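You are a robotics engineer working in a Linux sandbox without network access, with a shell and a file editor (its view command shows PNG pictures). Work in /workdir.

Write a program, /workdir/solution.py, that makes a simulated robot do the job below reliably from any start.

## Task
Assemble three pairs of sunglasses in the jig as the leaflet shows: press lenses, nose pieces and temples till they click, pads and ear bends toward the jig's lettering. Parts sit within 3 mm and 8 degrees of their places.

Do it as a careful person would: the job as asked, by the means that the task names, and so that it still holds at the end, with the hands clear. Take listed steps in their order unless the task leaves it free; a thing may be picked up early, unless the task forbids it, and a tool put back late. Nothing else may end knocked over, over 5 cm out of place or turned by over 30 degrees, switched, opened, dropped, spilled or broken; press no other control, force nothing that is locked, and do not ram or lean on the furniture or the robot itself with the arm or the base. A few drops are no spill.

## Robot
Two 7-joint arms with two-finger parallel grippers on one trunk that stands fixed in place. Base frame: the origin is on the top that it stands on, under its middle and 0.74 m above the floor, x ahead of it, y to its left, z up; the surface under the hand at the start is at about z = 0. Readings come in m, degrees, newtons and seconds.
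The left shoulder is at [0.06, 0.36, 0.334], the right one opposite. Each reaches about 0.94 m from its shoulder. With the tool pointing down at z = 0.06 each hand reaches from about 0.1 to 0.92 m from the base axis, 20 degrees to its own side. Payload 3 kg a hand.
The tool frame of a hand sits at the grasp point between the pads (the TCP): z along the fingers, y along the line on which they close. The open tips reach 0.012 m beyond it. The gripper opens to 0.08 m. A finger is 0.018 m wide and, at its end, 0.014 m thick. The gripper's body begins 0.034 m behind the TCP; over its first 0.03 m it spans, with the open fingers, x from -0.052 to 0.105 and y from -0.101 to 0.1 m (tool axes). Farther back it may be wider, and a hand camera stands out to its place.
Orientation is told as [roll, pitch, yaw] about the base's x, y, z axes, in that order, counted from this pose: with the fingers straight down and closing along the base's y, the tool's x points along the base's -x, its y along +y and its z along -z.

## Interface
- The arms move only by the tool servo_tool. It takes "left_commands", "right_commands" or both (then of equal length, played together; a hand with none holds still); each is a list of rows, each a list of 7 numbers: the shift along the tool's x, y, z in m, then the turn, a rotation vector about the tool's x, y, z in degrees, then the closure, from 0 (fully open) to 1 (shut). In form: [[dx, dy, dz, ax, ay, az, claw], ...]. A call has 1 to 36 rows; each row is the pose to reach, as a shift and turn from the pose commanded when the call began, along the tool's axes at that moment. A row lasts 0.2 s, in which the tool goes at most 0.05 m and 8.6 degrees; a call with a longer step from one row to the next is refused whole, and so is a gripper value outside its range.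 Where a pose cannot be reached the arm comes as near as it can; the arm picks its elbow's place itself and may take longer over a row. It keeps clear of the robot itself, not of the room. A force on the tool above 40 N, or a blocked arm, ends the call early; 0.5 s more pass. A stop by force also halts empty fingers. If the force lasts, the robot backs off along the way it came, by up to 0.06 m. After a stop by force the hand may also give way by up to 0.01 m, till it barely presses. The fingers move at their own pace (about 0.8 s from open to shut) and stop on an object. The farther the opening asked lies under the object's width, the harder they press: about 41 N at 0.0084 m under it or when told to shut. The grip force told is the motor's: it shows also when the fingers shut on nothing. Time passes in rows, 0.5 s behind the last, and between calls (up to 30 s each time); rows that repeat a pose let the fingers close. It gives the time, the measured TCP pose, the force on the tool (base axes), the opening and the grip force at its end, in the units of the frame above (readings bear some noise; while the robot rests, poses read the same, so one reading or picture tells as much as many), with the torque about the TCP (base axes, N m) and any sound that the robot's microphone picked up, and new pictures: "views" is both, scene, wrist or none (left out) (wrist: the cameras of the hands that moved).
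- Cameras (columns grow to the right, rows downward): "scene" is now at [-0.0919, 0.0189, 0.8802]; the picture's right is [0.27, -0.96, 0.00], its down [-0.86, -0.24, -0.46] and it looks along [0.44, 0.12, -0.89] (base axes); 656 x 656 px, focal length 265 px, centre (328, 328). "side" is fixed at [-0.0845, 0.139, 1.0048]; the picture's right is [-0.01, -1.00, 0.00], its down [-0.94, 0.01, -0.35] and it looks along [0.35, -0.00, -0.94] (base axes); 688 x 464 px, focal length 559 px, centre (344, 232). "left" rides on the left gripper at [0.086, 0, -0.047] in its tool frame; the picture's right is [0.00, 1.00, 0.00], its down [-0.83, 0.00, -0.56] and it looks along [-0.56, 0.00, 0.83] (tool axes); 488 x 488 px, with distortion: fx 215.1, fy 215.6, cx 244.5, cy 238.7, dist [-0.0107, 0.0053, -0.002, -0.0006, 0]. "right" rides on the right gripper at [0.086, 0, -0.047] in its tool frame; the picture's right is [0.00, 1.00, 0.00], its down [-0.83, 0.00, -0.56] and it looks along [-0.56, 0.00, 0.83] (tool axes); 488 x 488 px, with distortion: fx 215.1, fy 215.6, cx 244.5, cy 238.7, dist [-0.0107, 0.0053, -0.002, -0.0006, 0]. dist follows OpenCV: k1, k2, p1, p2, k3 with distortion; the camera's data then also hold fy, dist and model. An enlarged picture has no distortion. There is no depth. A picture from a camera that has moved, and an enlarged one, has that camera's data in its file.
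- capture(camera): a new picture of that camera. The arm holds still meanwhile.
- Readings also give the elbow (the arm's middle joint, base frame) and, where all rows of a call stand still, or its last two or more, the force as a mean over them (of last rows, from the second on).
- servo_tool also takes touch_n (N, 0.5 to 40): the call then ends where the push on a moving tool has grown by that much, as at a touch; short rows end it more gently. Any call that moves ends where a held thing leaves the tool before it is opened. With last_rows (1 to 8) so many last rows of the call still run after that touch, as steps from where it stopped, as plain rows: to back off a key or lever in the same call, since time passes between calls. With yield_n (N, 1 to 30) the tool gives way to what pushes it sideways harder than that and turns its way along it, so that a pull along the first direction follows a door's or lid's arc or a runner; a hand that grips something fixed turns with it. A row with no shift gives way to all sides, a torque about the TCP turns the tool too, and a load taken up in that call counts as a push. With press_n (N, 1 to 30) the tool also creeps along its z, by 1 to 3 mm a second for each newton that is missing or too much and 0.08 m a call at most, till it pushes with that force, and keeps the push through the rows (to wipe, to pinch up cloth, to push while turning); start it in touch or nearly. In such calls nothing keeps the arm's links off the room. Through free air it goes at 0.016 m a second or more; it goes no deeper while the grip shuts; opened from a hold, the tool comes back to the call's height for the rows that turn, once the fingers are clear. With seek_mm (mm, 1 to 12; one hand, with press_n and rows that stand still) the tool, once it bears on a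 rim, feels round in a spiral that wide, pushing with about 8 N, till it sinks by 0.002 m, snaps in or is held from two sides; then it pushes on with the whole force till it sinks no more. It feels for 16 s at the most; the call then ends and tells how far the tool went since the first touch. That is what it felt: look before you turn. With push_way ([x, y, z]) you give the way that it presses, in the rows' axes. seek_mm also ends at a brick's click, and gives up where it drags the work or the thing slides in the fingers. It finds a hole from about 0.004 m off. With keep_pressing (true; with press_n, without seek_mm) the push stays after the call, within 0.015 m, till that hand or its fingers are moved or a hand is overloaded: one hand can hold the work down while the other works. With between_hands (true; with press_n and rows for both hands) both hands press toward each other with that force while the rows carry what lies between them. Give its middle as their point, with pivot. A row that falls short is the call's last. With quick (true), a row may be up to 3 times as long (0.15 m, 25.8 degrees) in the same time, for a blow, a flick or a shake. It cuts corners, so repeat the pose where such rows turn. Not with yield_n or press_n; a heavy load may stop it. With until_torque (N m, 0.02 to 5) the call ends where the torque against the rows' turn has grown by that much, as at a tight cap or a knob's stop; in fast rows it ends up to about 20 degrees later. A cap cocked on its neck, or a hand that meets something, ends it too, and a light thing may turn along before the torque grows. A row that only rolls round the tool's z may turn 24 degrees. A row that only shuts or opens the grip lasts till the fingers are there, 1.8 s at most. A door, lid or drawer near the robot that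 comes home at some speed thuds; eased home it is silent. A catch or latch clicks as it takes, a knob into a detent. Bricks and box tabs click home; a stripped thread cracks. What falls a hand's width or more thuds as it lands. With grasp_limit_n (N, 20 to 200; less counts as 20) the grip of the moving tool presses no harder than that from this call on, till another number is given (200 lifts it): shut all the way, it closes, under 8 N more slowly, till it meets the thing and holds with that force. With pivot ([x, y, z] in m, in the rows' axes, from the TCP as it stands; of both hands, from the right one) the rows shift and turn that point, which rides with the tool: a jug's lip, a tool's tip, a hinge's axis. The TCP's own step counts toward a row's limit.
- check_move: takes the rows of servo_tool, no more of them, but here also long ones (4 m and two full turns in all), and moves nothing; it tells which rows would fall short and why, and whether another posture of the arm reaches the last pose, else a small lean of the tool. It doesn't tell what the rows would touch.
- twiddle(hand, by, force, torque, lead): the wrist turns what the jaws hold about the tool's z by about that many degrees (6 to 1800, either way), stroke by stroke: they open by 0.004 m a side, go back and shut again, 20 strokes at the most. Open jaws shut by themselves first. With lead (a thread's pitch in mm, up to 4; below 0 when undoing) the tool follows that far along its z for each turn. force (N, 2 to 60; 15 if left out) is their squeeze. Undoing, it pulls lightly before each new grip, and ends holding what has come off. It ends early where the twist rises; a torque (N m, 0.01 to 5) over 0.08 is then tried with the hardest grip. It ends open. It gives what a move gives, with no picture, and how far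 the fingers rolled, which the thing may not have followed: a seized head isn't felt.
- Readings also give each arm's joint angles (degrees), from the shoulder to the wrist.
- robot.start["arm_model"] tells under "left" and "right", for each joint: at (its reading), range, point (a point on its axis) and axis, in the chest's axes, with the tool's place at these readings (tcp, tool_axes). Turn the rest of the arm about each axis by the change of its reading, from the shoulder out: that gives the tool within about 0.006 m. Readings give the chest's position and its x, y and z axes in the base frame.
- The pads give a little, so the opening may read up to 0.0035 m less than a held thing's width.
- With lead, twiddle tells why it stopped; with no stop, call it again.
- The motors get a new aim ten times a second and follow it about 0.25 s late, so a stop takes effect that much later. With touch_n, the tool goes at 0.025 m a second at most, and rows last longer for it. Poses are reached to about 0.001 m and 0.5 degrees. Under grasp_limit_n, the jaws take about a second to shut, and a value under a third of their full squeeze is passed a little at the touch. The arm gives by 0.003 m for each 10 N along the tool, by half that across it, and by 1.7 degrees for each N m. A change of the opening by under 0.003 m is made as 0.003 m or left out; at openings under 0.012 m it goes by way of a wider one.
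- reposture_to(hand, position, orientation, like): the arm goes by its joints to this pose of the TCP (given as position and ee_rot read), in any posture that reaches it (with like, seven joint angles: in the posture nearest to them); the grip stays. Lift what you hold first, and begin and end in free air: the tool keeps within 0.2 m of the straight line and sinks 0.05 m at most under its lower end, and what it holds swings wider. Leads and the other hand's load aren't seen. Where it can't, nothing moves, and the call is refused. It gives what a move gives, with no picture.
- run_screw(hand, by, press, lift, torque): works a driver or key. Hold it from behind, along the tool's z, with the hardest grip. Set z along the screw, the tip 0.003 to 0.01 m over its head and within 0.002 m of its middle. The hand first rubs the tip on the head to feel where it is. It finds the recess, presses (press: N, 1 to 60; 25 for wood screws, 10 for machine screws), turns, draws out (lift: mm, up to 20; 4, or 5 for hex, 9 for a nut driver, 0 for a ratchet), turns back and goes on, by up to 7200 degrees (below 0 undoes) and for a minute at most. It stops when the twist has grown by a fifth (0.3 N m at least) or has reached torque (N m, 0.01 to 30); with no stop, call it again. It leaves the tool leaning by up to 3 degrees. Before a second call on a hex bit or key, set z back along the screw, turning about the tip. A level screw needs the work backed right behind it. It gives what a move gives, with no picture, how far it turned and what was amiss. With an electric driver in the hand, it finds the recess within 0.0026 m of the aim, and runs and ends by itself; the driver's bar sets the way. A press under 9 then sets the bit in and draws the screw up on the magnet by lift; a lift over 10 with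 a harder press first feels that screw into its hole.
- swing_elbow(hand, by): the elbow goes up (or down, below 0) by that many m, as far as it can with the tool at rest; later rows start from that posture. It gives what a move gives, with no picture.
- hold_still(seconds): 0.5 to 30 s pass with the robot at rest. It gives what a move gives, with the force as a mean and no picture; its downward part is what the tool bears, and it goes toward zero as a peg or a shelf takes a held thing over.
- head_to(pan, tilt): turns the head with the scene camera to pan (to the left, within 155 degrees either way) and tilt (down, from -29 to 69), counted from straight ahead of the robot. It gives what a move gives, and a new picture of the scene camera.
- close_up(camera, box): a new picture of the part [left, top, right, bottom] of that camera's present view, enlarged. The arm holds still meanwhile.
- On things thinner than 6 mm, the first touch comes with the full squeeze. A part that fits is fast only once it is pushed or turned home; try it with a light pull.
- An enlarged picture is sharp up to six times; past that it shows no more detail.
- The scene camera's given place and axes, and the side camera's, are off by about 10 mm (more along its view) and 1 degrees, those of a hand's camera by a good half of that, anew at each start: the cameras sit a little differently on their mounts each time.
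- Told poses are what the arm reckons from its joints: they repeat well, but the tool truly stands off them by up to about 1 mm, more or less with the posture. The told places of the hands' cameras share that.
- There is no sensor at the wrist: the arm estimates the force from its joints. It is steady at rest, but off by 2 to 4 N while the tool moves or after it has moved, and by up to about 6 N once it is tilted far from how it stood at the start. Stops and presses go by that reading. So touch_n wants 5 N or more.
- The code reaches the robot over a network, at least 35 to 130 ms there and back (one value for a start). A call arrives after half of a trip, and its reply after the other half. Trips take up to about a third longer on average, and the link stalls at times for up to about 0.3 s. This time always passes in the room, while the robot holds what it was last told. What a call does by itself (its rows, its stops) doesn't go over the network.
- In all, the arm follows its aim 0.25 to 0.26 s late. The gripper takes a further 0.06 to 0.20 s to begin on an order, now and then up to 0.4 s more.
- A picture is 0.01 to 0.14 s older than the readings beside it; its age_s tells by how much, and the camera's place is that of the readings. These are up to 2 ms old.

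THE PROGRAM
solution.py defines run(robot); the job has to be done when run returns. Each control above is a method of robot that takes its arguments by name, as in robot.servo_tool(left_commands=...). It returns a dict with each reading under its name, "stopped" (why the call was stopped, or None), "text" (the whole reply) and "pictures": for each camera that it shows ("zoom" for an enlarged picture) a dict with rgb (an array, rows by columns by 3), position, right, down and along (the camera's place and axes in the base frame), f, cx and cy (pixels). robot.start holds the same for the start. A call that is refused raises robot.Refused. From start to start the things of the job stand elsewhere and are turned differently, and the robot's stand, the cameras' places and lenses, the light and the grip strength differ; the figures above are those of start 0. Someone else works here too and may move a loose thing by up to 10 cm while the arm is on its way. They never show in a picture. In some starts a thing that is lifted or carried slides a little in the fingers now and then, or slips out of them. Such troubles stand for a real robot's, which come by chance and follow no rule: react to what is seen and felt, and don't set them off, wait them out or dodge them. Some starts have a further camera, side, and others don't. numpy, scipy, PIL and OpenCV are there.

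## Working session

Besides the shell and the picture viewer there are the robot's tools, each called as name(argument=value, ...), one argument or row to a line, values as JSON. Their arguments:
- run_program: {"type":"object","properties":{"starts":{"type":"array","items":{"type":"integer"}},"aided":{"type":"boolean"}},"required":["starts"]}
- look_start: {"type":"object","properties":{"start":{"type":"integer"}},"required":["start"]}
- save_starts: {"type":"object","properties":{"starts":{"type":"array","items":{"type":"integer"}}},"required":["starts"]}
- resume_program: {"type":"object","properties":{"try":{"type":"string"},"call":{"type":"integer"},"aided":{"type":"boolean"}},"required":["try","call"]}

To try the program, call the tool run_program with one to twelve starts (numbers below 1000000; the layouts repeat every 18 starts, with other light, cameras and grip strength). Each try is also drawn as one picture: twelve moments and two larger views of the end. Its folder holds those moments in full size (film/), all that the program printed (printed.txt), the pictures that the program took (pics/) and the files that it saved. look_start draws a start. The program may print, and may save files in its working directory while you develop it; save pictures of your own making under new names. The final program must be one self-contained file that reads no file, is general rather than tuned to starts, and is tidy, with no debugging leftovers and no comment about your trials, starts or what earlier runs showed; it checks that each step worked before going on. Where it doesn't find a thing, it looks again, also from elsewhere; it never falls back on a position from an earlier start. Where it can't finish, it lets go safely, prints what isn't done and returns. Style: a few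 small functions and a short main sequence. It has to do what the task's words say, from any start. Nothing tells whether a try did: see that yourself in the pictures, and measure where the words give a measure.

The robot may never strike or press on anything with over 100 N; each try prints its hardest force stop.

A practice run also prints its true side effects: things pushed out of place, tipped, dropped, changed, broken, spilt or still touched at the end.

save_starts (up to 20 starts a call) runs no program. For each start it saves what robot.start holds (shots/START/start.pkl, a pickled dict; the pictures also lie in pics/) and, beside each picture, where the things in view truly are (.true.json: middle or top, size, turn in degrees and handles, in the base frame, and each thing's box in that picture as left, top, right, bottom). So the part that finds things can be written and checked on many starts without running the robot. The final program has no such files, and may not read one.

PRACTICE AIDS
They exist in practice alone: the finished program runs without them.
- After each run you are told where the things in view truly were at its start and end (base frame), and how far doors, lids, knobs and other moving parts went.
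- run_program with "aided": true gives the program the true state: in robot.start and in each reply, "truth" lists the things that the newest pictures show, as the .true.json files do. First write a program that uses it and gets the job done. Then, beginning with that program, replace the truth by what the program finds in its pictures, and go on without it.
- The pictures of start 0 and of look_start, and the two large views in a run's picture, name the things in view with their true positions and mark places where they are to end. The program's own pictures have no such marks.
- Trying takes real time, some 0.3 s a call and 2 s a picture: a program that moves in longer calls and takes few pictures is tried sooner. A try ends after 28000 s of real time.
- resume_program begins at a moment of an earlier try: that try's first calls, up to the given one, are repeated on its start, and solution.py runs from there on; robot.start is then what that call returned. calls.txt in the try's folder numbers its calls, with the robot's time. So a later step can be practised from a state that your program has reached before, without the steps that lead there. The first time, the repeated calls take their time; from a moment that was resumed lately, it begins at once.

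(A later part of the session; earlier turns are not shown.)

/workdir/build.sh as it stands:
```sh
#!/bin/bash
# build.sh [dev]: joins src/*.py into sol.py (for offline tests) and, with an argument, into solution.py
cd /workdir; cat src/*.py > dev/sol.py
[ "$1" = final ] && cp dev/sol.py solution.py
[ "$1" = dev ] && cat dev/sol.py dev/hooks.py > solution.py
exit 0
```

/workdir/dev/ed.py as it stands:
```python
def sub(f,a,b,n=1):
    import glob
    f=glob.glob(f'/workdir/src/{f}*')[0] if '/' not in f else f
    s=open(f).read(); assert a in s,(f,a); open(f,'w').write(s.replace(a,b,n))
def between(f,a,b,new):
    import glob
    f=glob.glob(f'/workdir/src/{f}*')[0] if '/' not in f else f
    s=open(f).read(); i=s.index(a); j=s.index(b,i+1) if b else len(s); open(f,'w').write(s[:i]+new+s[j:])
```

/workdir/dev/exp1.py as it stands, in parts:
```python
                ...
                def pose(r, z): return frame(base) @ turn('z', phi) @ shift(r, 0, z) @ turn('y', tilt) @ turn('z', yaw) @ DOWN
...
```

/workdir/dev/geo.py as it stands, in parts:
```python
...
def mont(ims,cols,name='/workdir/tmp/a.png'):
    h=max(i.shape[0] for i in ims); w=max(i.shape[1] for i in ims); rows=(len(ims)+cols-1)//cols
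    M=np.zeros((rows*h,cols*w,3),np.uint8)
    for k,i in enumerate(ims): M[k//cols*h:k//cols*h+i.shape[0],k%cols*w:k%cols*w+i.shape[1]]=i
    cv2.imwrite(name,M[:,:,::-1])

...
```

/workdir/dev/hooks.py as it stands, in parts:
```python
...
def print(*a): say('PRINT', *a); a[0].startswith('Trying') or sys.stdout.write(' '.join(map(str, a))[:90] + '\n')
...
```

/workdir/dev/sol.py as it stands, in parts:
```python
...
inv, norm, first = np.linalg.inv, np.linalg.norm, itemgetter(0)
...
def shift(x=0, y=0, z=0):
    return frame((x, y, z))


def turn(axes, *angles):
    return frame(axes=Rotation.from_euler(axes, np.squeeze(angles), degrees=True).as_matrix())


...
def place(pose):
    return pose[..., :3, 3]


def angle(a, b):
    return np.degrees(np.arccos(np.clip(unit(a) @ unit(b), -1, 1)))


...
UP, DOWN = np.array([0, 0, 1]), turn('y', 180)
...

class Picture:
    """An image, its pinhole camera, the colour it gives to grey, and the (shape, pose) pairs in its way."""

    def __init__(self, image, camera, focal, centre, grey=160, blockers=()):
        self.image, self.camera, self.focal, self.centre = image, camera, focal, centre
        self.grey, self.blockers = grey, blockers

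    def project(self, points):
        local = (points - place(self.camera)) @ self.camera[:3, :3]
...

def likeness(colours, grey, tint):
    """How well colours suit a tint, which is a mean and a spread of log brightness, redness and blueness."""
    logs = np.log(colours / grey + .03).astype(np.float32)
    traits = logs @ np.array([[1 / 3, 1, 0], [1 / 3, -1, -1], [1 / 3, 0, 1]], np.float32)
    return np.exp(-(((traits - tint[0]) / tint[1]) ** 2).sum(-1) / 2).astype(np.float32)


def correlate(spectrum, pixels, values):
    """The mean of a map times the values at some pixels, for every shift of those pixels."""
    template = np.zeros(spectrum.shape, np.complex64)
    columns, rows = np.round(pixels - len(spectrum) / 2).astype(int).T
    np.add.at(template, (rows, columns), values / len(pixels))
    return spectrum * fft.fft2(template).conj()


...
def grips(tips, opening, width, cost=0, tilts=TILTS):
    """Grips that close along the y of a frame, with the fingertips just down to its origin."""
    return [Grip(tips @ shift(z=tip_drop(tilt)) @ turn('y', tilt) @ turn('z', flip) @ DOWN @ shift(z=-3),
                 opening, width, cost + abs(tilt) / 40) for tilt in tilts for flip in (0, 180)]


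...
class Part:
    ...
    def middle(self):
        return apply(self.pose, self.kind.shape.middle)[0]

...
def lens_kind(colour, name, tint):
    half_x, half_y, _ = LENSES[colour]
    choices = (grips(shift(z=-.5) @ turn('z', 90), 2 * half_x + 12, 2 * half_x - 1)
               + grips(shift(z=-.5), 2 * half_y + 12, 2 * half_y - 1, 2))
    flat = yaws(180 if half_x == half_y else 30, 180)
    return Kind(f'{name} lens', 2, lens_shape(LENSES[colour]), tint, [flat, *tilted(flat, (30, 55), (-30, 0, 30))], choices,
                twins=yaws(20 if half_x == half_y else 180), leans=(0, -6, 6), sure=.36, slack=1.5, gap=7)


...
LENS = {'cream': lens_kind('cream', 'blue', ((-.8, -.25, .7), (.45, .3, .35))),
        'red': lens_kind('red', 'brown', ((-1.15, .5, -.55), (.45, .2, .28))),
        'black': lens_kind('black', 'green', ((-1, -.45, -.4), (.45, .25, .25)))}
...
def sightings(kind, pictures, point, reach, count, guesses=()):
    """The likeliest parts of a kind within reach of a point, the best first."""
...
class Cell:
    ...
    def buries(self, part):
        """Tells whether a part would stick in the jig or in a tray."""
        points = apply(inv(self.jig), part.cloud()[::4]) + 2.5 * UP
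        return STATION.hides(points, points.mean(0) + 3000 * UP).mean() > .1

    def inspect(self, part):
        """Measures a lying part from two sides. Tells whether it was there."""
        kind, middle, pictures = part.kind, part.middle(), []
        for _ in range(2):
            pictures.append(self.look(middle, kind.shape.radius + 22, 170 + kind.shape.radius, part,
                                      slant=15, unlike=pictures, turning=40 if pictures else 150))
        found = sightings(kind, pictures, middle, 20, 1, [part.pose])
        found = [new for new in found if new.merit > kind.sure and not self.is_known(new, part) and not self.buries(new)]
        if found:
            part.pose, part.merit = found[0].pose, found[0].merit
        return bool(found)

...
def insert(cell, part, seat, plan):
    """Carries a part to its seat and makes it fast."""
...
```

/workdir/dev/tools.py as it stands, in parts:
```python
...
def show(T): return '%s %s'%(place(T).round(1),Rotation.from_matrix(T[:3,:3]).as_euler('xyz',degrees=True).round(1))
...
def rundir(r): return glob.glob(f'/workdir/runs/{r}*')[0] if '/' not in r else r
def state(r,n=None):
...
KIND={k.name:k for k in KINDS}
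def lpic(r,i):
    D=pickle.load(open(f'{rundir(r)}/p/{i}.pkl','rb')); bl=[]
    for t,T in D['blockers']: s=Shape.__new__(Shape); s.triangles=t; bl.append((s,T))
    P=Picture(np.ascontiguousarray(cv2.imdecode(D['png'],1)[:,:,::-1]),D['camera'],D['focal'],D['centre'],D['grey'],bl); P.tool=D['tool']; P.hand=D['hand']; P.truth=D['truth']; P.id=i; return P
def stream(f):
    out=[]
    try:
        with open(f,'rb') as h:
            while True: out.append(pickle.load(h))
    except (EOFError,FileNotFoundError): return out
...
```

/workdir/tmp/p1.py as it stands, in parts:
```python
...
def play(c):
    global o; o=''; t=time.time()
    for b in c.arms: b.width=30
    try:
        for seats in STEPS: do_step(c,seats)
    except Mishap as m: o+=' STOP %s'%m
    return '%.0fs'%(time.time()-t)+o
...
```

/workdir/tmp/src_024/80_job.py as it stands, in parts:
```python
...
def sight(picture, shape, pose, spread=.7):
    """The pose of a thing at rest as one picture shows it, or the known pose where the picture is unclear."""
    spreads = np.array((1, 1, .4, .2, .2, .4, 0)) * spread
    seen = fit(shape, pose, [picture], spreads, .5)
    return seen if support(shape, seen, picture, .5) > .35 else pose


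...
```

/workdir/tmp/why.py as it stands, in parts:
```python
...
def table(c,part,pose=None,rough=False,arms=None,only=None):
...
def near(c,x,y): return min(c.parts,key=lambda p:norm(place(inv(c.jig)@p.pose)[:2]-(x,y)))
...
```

View /workdir/tmp/a.png

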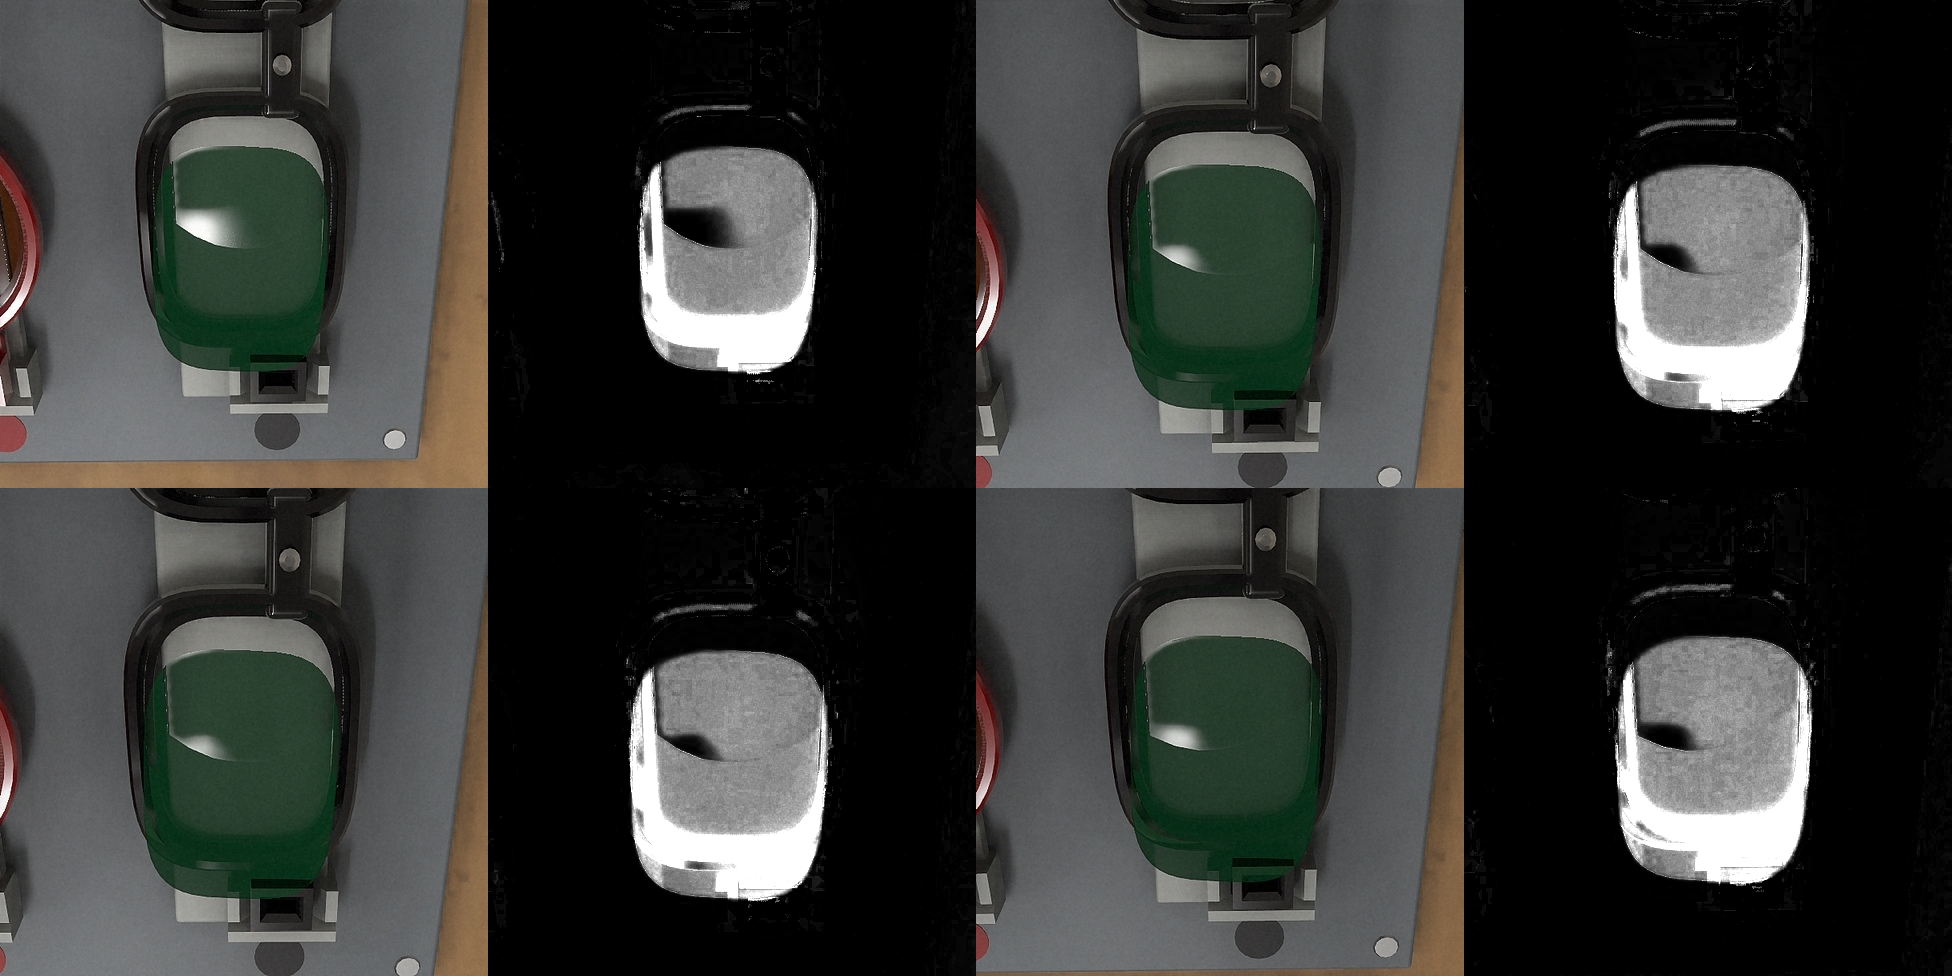

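```bash
cd /workdir && export OMP_NUM_THREADS=1 && cat > tmp/q5.py <<'E'
import sys; sys.path.insert(0,'/workdir/tmp')
from why import *
def mask(P,tint):
    logs=np.log(cv2.GaussianBlur(P.image,(0,0),.7)/P.grey+.03).astype(np.float32); tr=logs@np.array([[1/3,1,0],[1/3,-1,-1],[1/3,0,1]],np.float32)
    hue=(tr[...,1]+1j*tr[...,2])/complex(*tint[0][1:])
    m=np.clip(hue.real*3-.6,0,1)*np.clip(2-np.abs(np.angle(hue))/.45,0,1)*np.clip((tint[0][0]-tr[...,0])*4+3,0,1)
    return m
if __name__=='__main__':
  ims=[];lab=[]
  for r in ('024_start18','024_start19','024_start20','024_start21','024_start22','024_start24','024_start35','024_start28'):
    seen=set()
    for name,ids,f in stream(rundir(r)+'/sight.pkl'):
        if 'lens' in name and len(ids)==2 and name not in seen:
            seen.add(name); P=lpic(r,ids[0]); ims+=[cv2.resize(P.image,(200,200),interpolation=cv2.INTER_AREA),cv2.resize((mask(P,KIND[name].tint)*255).astype(np.uint8),(200,200),interpolation=cv2.INTER_AREA)]; lab+=[r[-2:],ids[0]]
  mont(ims,8,labels=lab)
E
python tmp/q5.py
```

```text
(no output)
```

View /workdir/tmp/a.png

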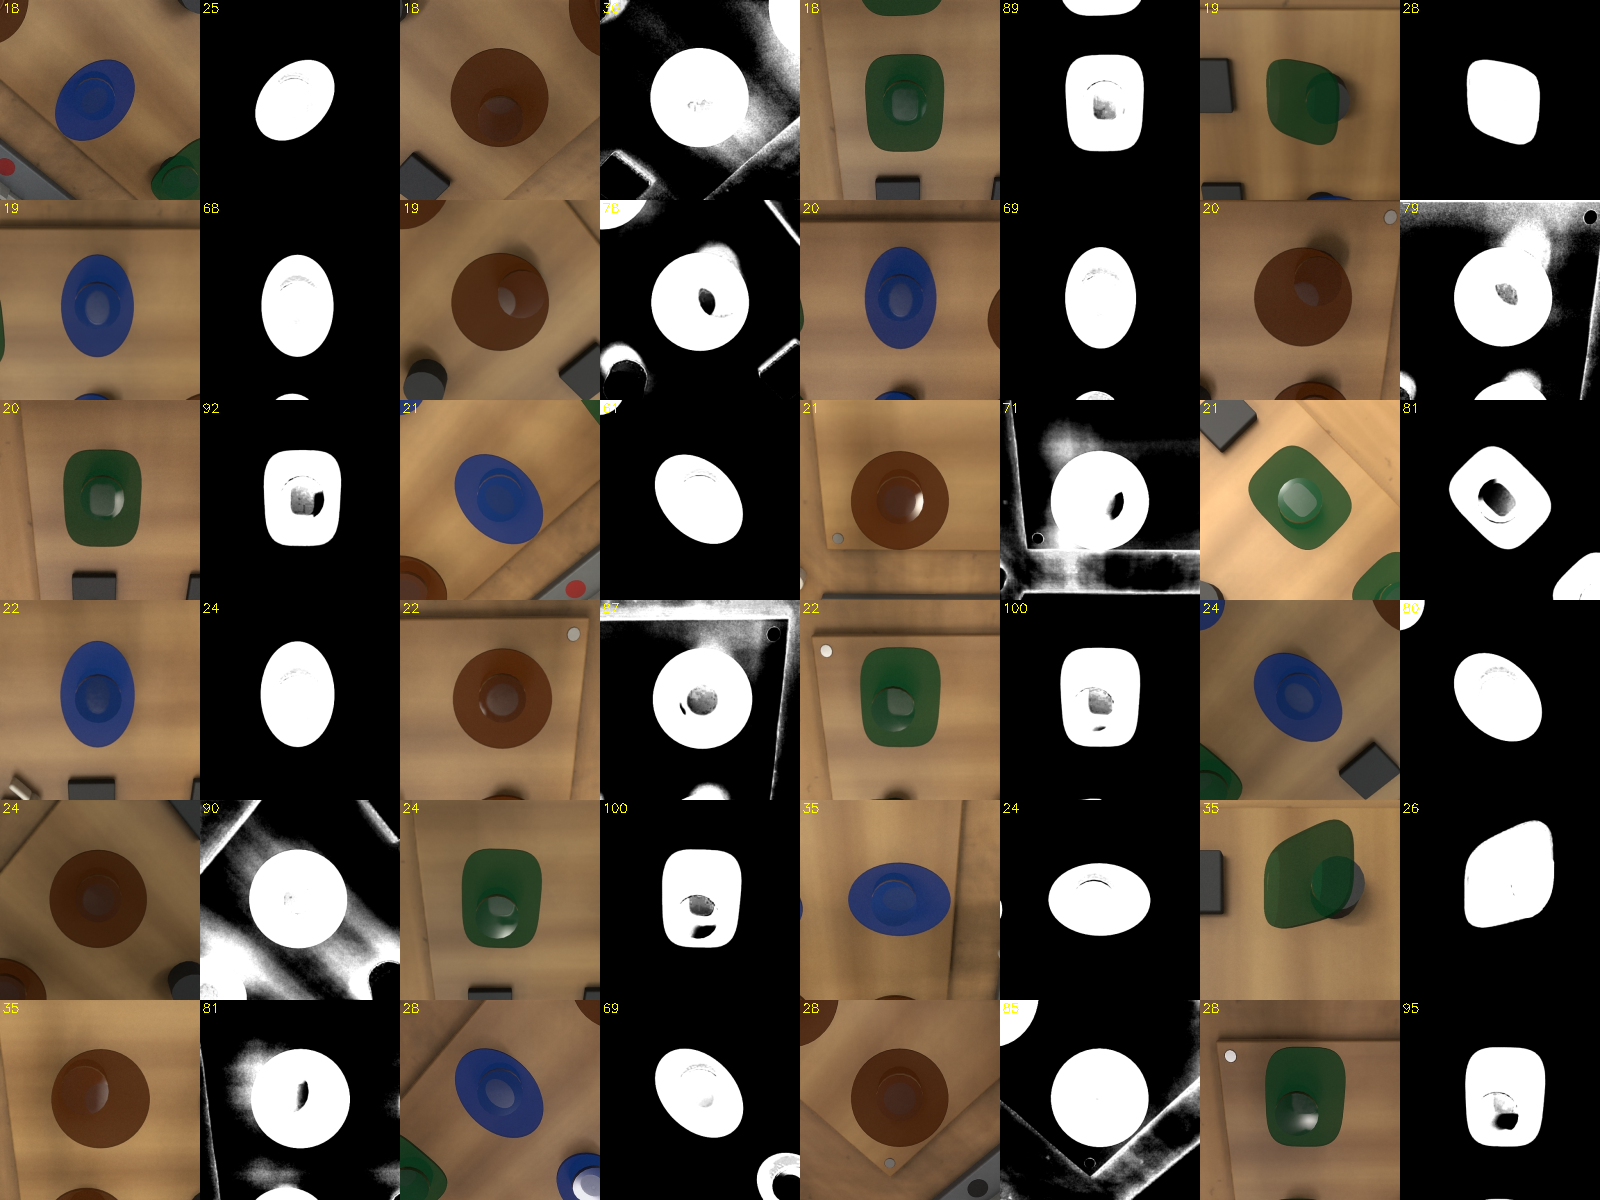

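```bash
cd /workdir && export OMP_NUM_THREADS=1 && python - <<'E'
import sys; sys.path.insert(0,'dev')
from ed import *
between('30','def likeness(','def correlate(','''def traits(colours, grey):
    """The logarithms of brightness, redness and blueness."""
    return np.log(colours / grey + .03).astype(np.float32) @ TRAITS


def likeness(colours, grey, tint):
    """How well colours suit a tint, which is a mean and a spread of their traits."""
    return np.exp(-(((traits(colours, grey) - tint[0]) / tint[1]) ** 2).sum(-1) / 2).astype(np.float32)


def silhouette(picture, tint):
    """A picture of only those patches that have a tint's hue, without the edges that show through them."""
    found = traits(cv2.GaussianBlur(picture.image, (0, 0), .7), picture.grey)
    hue = found @ (0, 1, 1j) / complex(*tint[0][1:])
    share = np.clip([3 * hue.real - .6, 2 - np.abs(np.angle(hue)) / .45, 3 + 4 * (tint[0][0] - found[..., 0])], 0, 1).prod(0)
    image = 160 * np.exp(share[..., None] * (tint[0] @ inv(TRAITS)))
    return Picture(image.astype(np.uint8), picture.camera, picture.focal, picture.centre, 160, picture.blockers)


''')
sub('30','''class Picture:''','''TRAITS = np.array([[1 / 3, 1, 0], [1 / 3, -1, -1], [1 / 3, 0, 1]], np.float32)


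class Picture:''')
E
./build.sh; cat > tmp/q4.py <<'E'
import sys; sys.path.insert(0,'/workdir/tmp')
from why import *
def test(r,ids,k,guess):
    Ps=[lpic(r,i) for i in ids]; t=[t for t in Ps[0].truth if k.name.split()[0]+' lens' in t['name']]
    if not t: return
    t=min(t,key=lambda t:norm(np.array(t['centre'])*1e3-place(guess))); C=np.array(t['centre'])*1e3
    o='%s %s %s tilt %d:'%(r[-2:],ids,k.name[:3],t['tilt'])
    for V in (Ps,[silhouette(P,k.tint) for P in Ps]):
        p=sightings(k,V,C,20,1,[guess])[0]; o+='  | %.2f %s %d'%(p.merit,(p.middle()-C).round(1),angle(p.pose[:3,2],UP))
    print(o,flush=True)
for r in sys.argv[1:]:
    n=0
    for name,ids,f in stream(rundir(r)+'/sight.pkl'):
        if 'lens' in name and len(ids)==2 and f and n<(14 if r[-2:]=='18' else 8): n+=1; test(r,ids,KIND[name],f[0][1])
E
(python tmp/q4.py 024_start18 024_start35 > tmp/o1.txt & python tmp/q4.py 024_start19 024_start28 024_start20 > tmp/o2.txt; wait); cat tmp/o1.txt tmp/o2.txt
```

```text
18 [25, 26] blu tilt 0:  | 0.63 [ 0.1 -1.  -0.2] 1  | 0.68 [ 0.  -0.8 -0.4] 0
18 [27, 28] blu tilt 44:  | 0.59 [ 0.5 -1.  -0.4] 43  | 0.59 [ 0.6 -0.7 -0.3] 44
18 [30, 31] bro tilt 0:  | 0.63 [1.3 0.2 1. ] 1  | 0.65 [1.4 0.2 0.7] 1
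18 [67, 68] blu tilt 0:  | 0.83 [ 1.2 -0.6  1. ] 0  | 0.86 [ 1.2 -0.6  0.7] 0
18 [72, 73] blu tilt 44:  | 0.67 [ 0.7 -0.7  0.8] 44  | 0.59 [ 0.7 -0.6  0.3] 43
18 [79, 80] bro tilt 0:  | 0.73 [ 1.2 -0.6  0.6] 1  | 0.70 [ 1.3 -0.5  0.5] 2
18 [84, 85] bro tilt 0:  | 0.69 [ 1.2 -0.6  0.1] 1  | 0.69 [ 1.2 -0.7 -0. ] 1
18 [89, 90] gre tilt 0:  | 0.61 [ 1.  -0.8  0.3] 1  | 0.57 [ 0.9 -1.1 -0.1] 2
18 [93, 94] gre tilt 15:  | 0.56 [  1.2   5.9 -10.9] 13  | 0.68 [1.4 0.1 0.2] 14
18 [95, 96] gre tilt 15:  | 0.52 [  3.    5.6 -11.4] 12  | 0.66 [ 1.3 -0.1 -0.1] 14
18 [97, 98] gre tilt 15:  | 0.49 [  1.9   5.6 -10.7] 12  | 0.67 [ 1.3 -0.1  0.2] 14
18 [99, 100] gre tilt 0:  | 0.73 [ 1.1 -0.1  0.1] 0  | 0.69 [ 1.  -0.1  0. ] 6
18 [104, 105] gre tilt 16:  | 0.52 [  2.7   6.5 -11.6] 12  | 0.68 [ 1.7 -0.3  0.1] 15
18 [106, 107] gre tilt 16:  | 0.49 [  2.4   6.2 -11.3] 11  | 0.69 [ 1.6 -0.5  0.3] 15
35 [24, 25] blu tilt 0:  | 0.83 [ 0.  -1.   1.1] 0  | 0.87 [ 0.1 -1.   0.9] 0
35 [26, 27] gre tilt 44:  | 0.63 [-0.1 -1.4 -0.5] 44  | 0.65 [-0.1 -1.3 -0.9] 44
35 [71, 72] blu tilt 0:  | 0.80 [ 0.  -0.9  0.4] 0  | 0.91 [ 0.  -1.   0.1] 0
35 [76, 77] blu tilt 0:  | 0.77 [ 0.4 -0.8  0.1] 0  | 0.89 [ 0.4 -0.8 -0.2] 0
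35 [81, 82] bro tilt 0:  | 0.77 [-0.3 -0.8  0. ] 0  | 0.77 [-0.2 -0.8  0.1] 0
35 [86, 87] bro tilt 0:  | 0.71 [-0.1 -0.5  0.1] 0  | 0.73 [-0.1 -0.5  0. ] 0
35 [91, 92] gre tilt 0:  | 0.69 [-0.  -0.3  0.5] 0  | 0.62 [-0.1 -0.3 -0.6] 2
35 [96, 97] gre tilt 44:  | 0.54 [-0.  -1.1  0.6] 43  | 0.54 [-0.2 -1.1  0.2] 44
19 [28, 29] gre tilt 44:  | 0.64 [-0.1 -1.1  0.4] 45  | 0.64 [ 0.  -0.9 -0.1] 45
19 [68, 69] blu tilt 0:  | 0.77 [ 0.  -0.2  1. ] 0  | 0.80 [ 0.  -0.2  0.8] 1
19 [73, 74] blu tilt 0:  | 0.79 [-0.2 -0.3  0.1] 1  | 0.84 [-0.2 -0.4 -0.2] 1
19 [78, 79] bro tilt 0:  | 0.84 [0.3 0.4 0.3] 0  | 0.82 [0.2 0.3 0.4] 0
19 [83, 84] bro tilt 0:  | 0.69 [-0.  -0.6  0.5] 0  | 0.59 [-0.  -0.7  0.2] 2
19 [88, 89] gre tilt 0:  | 0.64 [-0.5 -0.1  0.7] 2  | 0.63 [-0.7 -0.   1.3] 10
19 [93, 94] gre tilt 44:  | 0.62 [-0.3 -0.9 -0.4] 44  | 0.54 [-0.3 -0.8 -1.4] 44
28 [69, 70] blu tilt 0:  | 0.87 [-0.  -0.5  0.3] 0  | 0.96 [-0.  -0.5  0.2] 0
28 [74, 75] blu tilt 0:  | 0.84 [-1.2 -1.1  0.5] 0  | 0.93 [-1.2 -1.   0.2] 0
28 [78, 79] blu tilt 0:  | 0.75 [-0.5 -0.9 -0.9] 3  | 0.84 [-0.6 -0.9 -1.2] 3
28 [82, 83] blu tilt 0:  | 0.62 [-0.7 -0.7 -0.9] 5  | 0.82 [-0.7 -0.7 -1. ] 3
28 [85, 86] bro tilt 0:  | 0.70 [-0.8 -1.  -0.7] 2  | 0.71 [-0.8 -1.  -0.7] 2
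28 [90, 91] bro tilt 0:  | 0.79 [0.1 0.2 0.8] 0  | 0.87 [0.1 0.2 0.8] 0
28 [95, 96] gre tilt 0:  | 0.64 [-0.4 -0.6  0.3] 0  | 0.60 [-0.5 -0.8  0.6] 7
28 [100, 101] gre tilt 0:  | 0.68 [-0.4 -0.2  0.5] 0  | 0.64 [-0.4 -0.2  0.7] 7
20 [69, 70] blu tilt 0:  | 0.81 [ 0.9 -0.  -0.8] 1  | 0.88 [ 0.9 -0.1 -1.2] 1
20 [74, 75] blu tilt 0:  | 0.76 [1.4 0.5 0.4] 0  | 0.71 [ 1.4  0.3 -0.2] 2
20 [79, 80] bro tilt 0:  | 0.83 [ 1.  -0.1 -0.1] 0  | 0.75 [ 1.  -0.1 -0.3] 1
20 [82, 83] bro tilt 0:  | 0.80 [ 1.1 -0.2 -0.3] 0  | 0.70 [ 1.1 -0.4 -1.5] 4
20 [87, 88] bro tilt 0:  | 0.77 [ 1.2  0.3 -0.5] 0  | 0.70 [ 1.3  0.3 -0.8] 1
20 [92, 93] gre tilt 0:  | 0.68 [ 0.8 -0.4 -0.2] 0  | 0.52 [ 0.8 -0.9 -2.3] 2
20 [97, 98] gre tilt 0:  | 0.59 [ 0.4  0.3 -0.5] 2  | 0.61 [ 0.2  0.1 -0.9] 2
```

```bash
cd /workdir && export OMP_NUM_THREADS=1 && sed -i 's/for V in (Ps,\[silhouette(P,k.tint) for P in Ps\]):/for V in (Ps+[silhouette(P,k.tint) for P in Ps],):/' tmp/q4.py && time (python tmp/q4.py 024_start18 024_start35 > tmp/o1.txt & python tmp/q4.py 024_start19 024_start28 024_start20 > tmp/o2.txt; wait); cat tmp/o1.txt tmp/o2.txt | grep -v "blu tilt 0" | paste - - 
```

```text
18 [27, 28] blu tilt 44:  | 0.58 [ 0.5 -0.8 -0.3] 44	18 [30, 31] bro tilt 0:  | 0.63 [1.4 0.2 0.7] 2
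18 [72, 73] blu tilt 44:  | 0.62 [ 0.7 -0.7  0.7] 44	18 [79, 80] bro tilt 0:  | 0.72 [ 1.3 -0.6  0.6] 1
18 [84, 85] bro tilt 0:  | 0.68 [ 1.2 -0.7  0.1] 1	18 [89, 90] gre tilt 0:  | 0.58 [ 0.9 -0.8  0.8] 2
18 [93, 94] gre tilt 15:  | 0.57 [ 1.4  0.1 -0.1] 14	18 [95, 96] gre tilt 15:  | 0.57 [ 1.3 -0.  -0.2] 14
18 [97, 98] gre tilt 15:  | 0.58 [ 1.3 -0.1  0.1] 14	18 [99, 100] gre tilt 0:  | 0.69 [ 1.  -0.1 -0.1] 3
18 [104, 105] gre tilt 16:  | 0.58 [ 1.6 -0.2 -0.2] 14	18 [106, 107] gre tilt 16:  | 0.60 [ 1.6 -0.4 -0.1] 15
35 [26, 27] gre tilt 44:  | 0.63 [-0.1 -1.4 -0.7] 44	35 [81, 82] bro tilt 0:  | 0.77 [-0.3 -0.8  0. ] 0
35 [86, 87] bro tilt 0:  | 0.71 [-0.1 -0.5  0. ] 0	35 [91, 92] gre tilt 0:  | 0.61 [-0.1 -0.5  0.1] 0
35 [96, 97] gre tilt 44:  | 0.52 [-0.1 -1.1  0.4] 44	19 [28, 29] gre tilt 44:  | 0.62 [-0.1 -1.   0.2] 45
19 [78, 79] bro tilt 0:  | 0.83 [0.3 0.4 0.3] 0	19 [83, 84] bro tilt 0:  | 0.62 [-0.  -0.7  0.4] 1
19 [88, 89] gre tilt 0:  | 0.61 [-0.7 -0.   1.1] 8	19 [93, 94] gre tilt 44:  | 0.54 [-0.3 -0.8 -0.6] 44
28 [85, 86] bro tilt 0:  | 0.70 [-0.8 -1.  -0.7] 2	28 [90, 91] bro tilt 0:  | 0.82 [0.1 0.2 0.8] 0
28 [95, 96] gre tilt 0:  | 0.61 [-0.4 -0.6  0.1] 0	28 [100, 101] gre tilt 0:  | 0.63 [-0.4 -0.2  0.4] 4
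20 [79, 80] bro tilt 0:  | 0.77 [ 1.  -0.1 -0.1] 0	20 [82, 83] bro tilt 0:  | 0.74 [ 1.1 -0.2 -0.4] 0
20 [87, 88] bro tilt 0:  | 0.73 [ 1.2  0.3 -0.6] 0	20 [92, 93] gre tilt 0:  | 0.60 [ 0.8 -0.7 -1.3] 2
20 [97, 98] gre tilt 0:  | 0.57 [ 0.2  0.4 -0.1] 1	
real	5m0.669s
user	9m50.521s
sys	0m0.843s
```

```bash
cd /workdir && export OMP_NUM_THREADS=1 && python - <<'E'
import sys; sys.path.insert(0,'dev')
from ed import *
sub('70',"""        found = sightings(kind, pictures, middle, 20, 1, [part.pose])
""","""        if kind in LENS.values() and norm(middle - place(self.jig)) < 150:
            pictures += [silhouette(picture, kind.tint) for picture in pictures]
        found = sightings(kind, pictures, middle, 20, 1, [part.pose])
""")
sub('40',"""    choices = (grips(shift(z=-.5) @ turn('z', 90), 2 * half_x + 12, 2 * half_x - 1)
               + grips(shift(z=-.5), 2 * half_y + 12, 2 * half_y - 1, 2))
""","""    choices = grips(shift(z=-.5), 2 * half_y + 12, 2 * half_y - 1, 2)
    for aside, height, cost in ((0, -.5, 0), (0, .6, 3), (-4, .3, 4), (4, .3, 4)):
        choices += grips(shift(0, aside, height) @ turn('z', 90), 2 * half_x + 12, 2 * half_x - 1, cost)
""")
E
./build.sh; cat > tmp/q6.py <<'E'
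import sys; sys.path.insert(0,'/workdir/tmp')
from p1 import *
from why import *
r='024_start18'; c=state(r,374); k=LENS['black']; p=near(c,72,-35) 
p=min([q for q in c.parts if q.kind is k],key=lambda q:norm(place(inv(c.jig)@q.pose)[:2]-(72,-35)))
Ps=[lpic(r,i) for i in (95,96)]; p.pose=sightings(k,Ps+[silhouette(P,k.tint) for P in Ps],p.middle(),20,1)[0].pose; print(show(inv(c.jig)@p.pose),c.buries(p))
table(c,p,rough=True); print(play(c))
E
python tmp/q6.py
```

```text
[ 72.1 -40.5  19.5] [-14.1   0.1  -3. ] False
left {'snug': 184, 'OK': 40}
   best snug ('snug0.2', 44, 3.8)
    [('OK0.3', 25, 4.0), ('OK2.5', 15, 3.8), ('OK0.3', 15, 3.8), ('OK2.6', 5, 3.5), ('OK0.3', 5, 3.5), ('OK2.0', 4, 3.2)]
right {'snug': 184, 'OK': 40}
   best snug ('snug0.2', 44, 3.8)
    [('OK1.2', 25, 4.0), ('OK0.9', 15, 3.8), ('OK0.9', 15, 3.8), ('OK0.5', 5, 3.5), ('OK1.7', 5, 3.5), ('OK0.4', 4, 3.2)]
11s lL:4/10c3 lL:2/0 pL:12/10c4r(aside -168,-56 up0) pL:0/0 pL:8/10c2 pL:13/10 tL:7/10 tL:6/10 tR:6/10 tR:6/10 tR:6/10 tR:2/0
```

```bash
cd /workdir && ./build.sh dev && rm -f tmp/resume.txt
```

```text
(no output)
```

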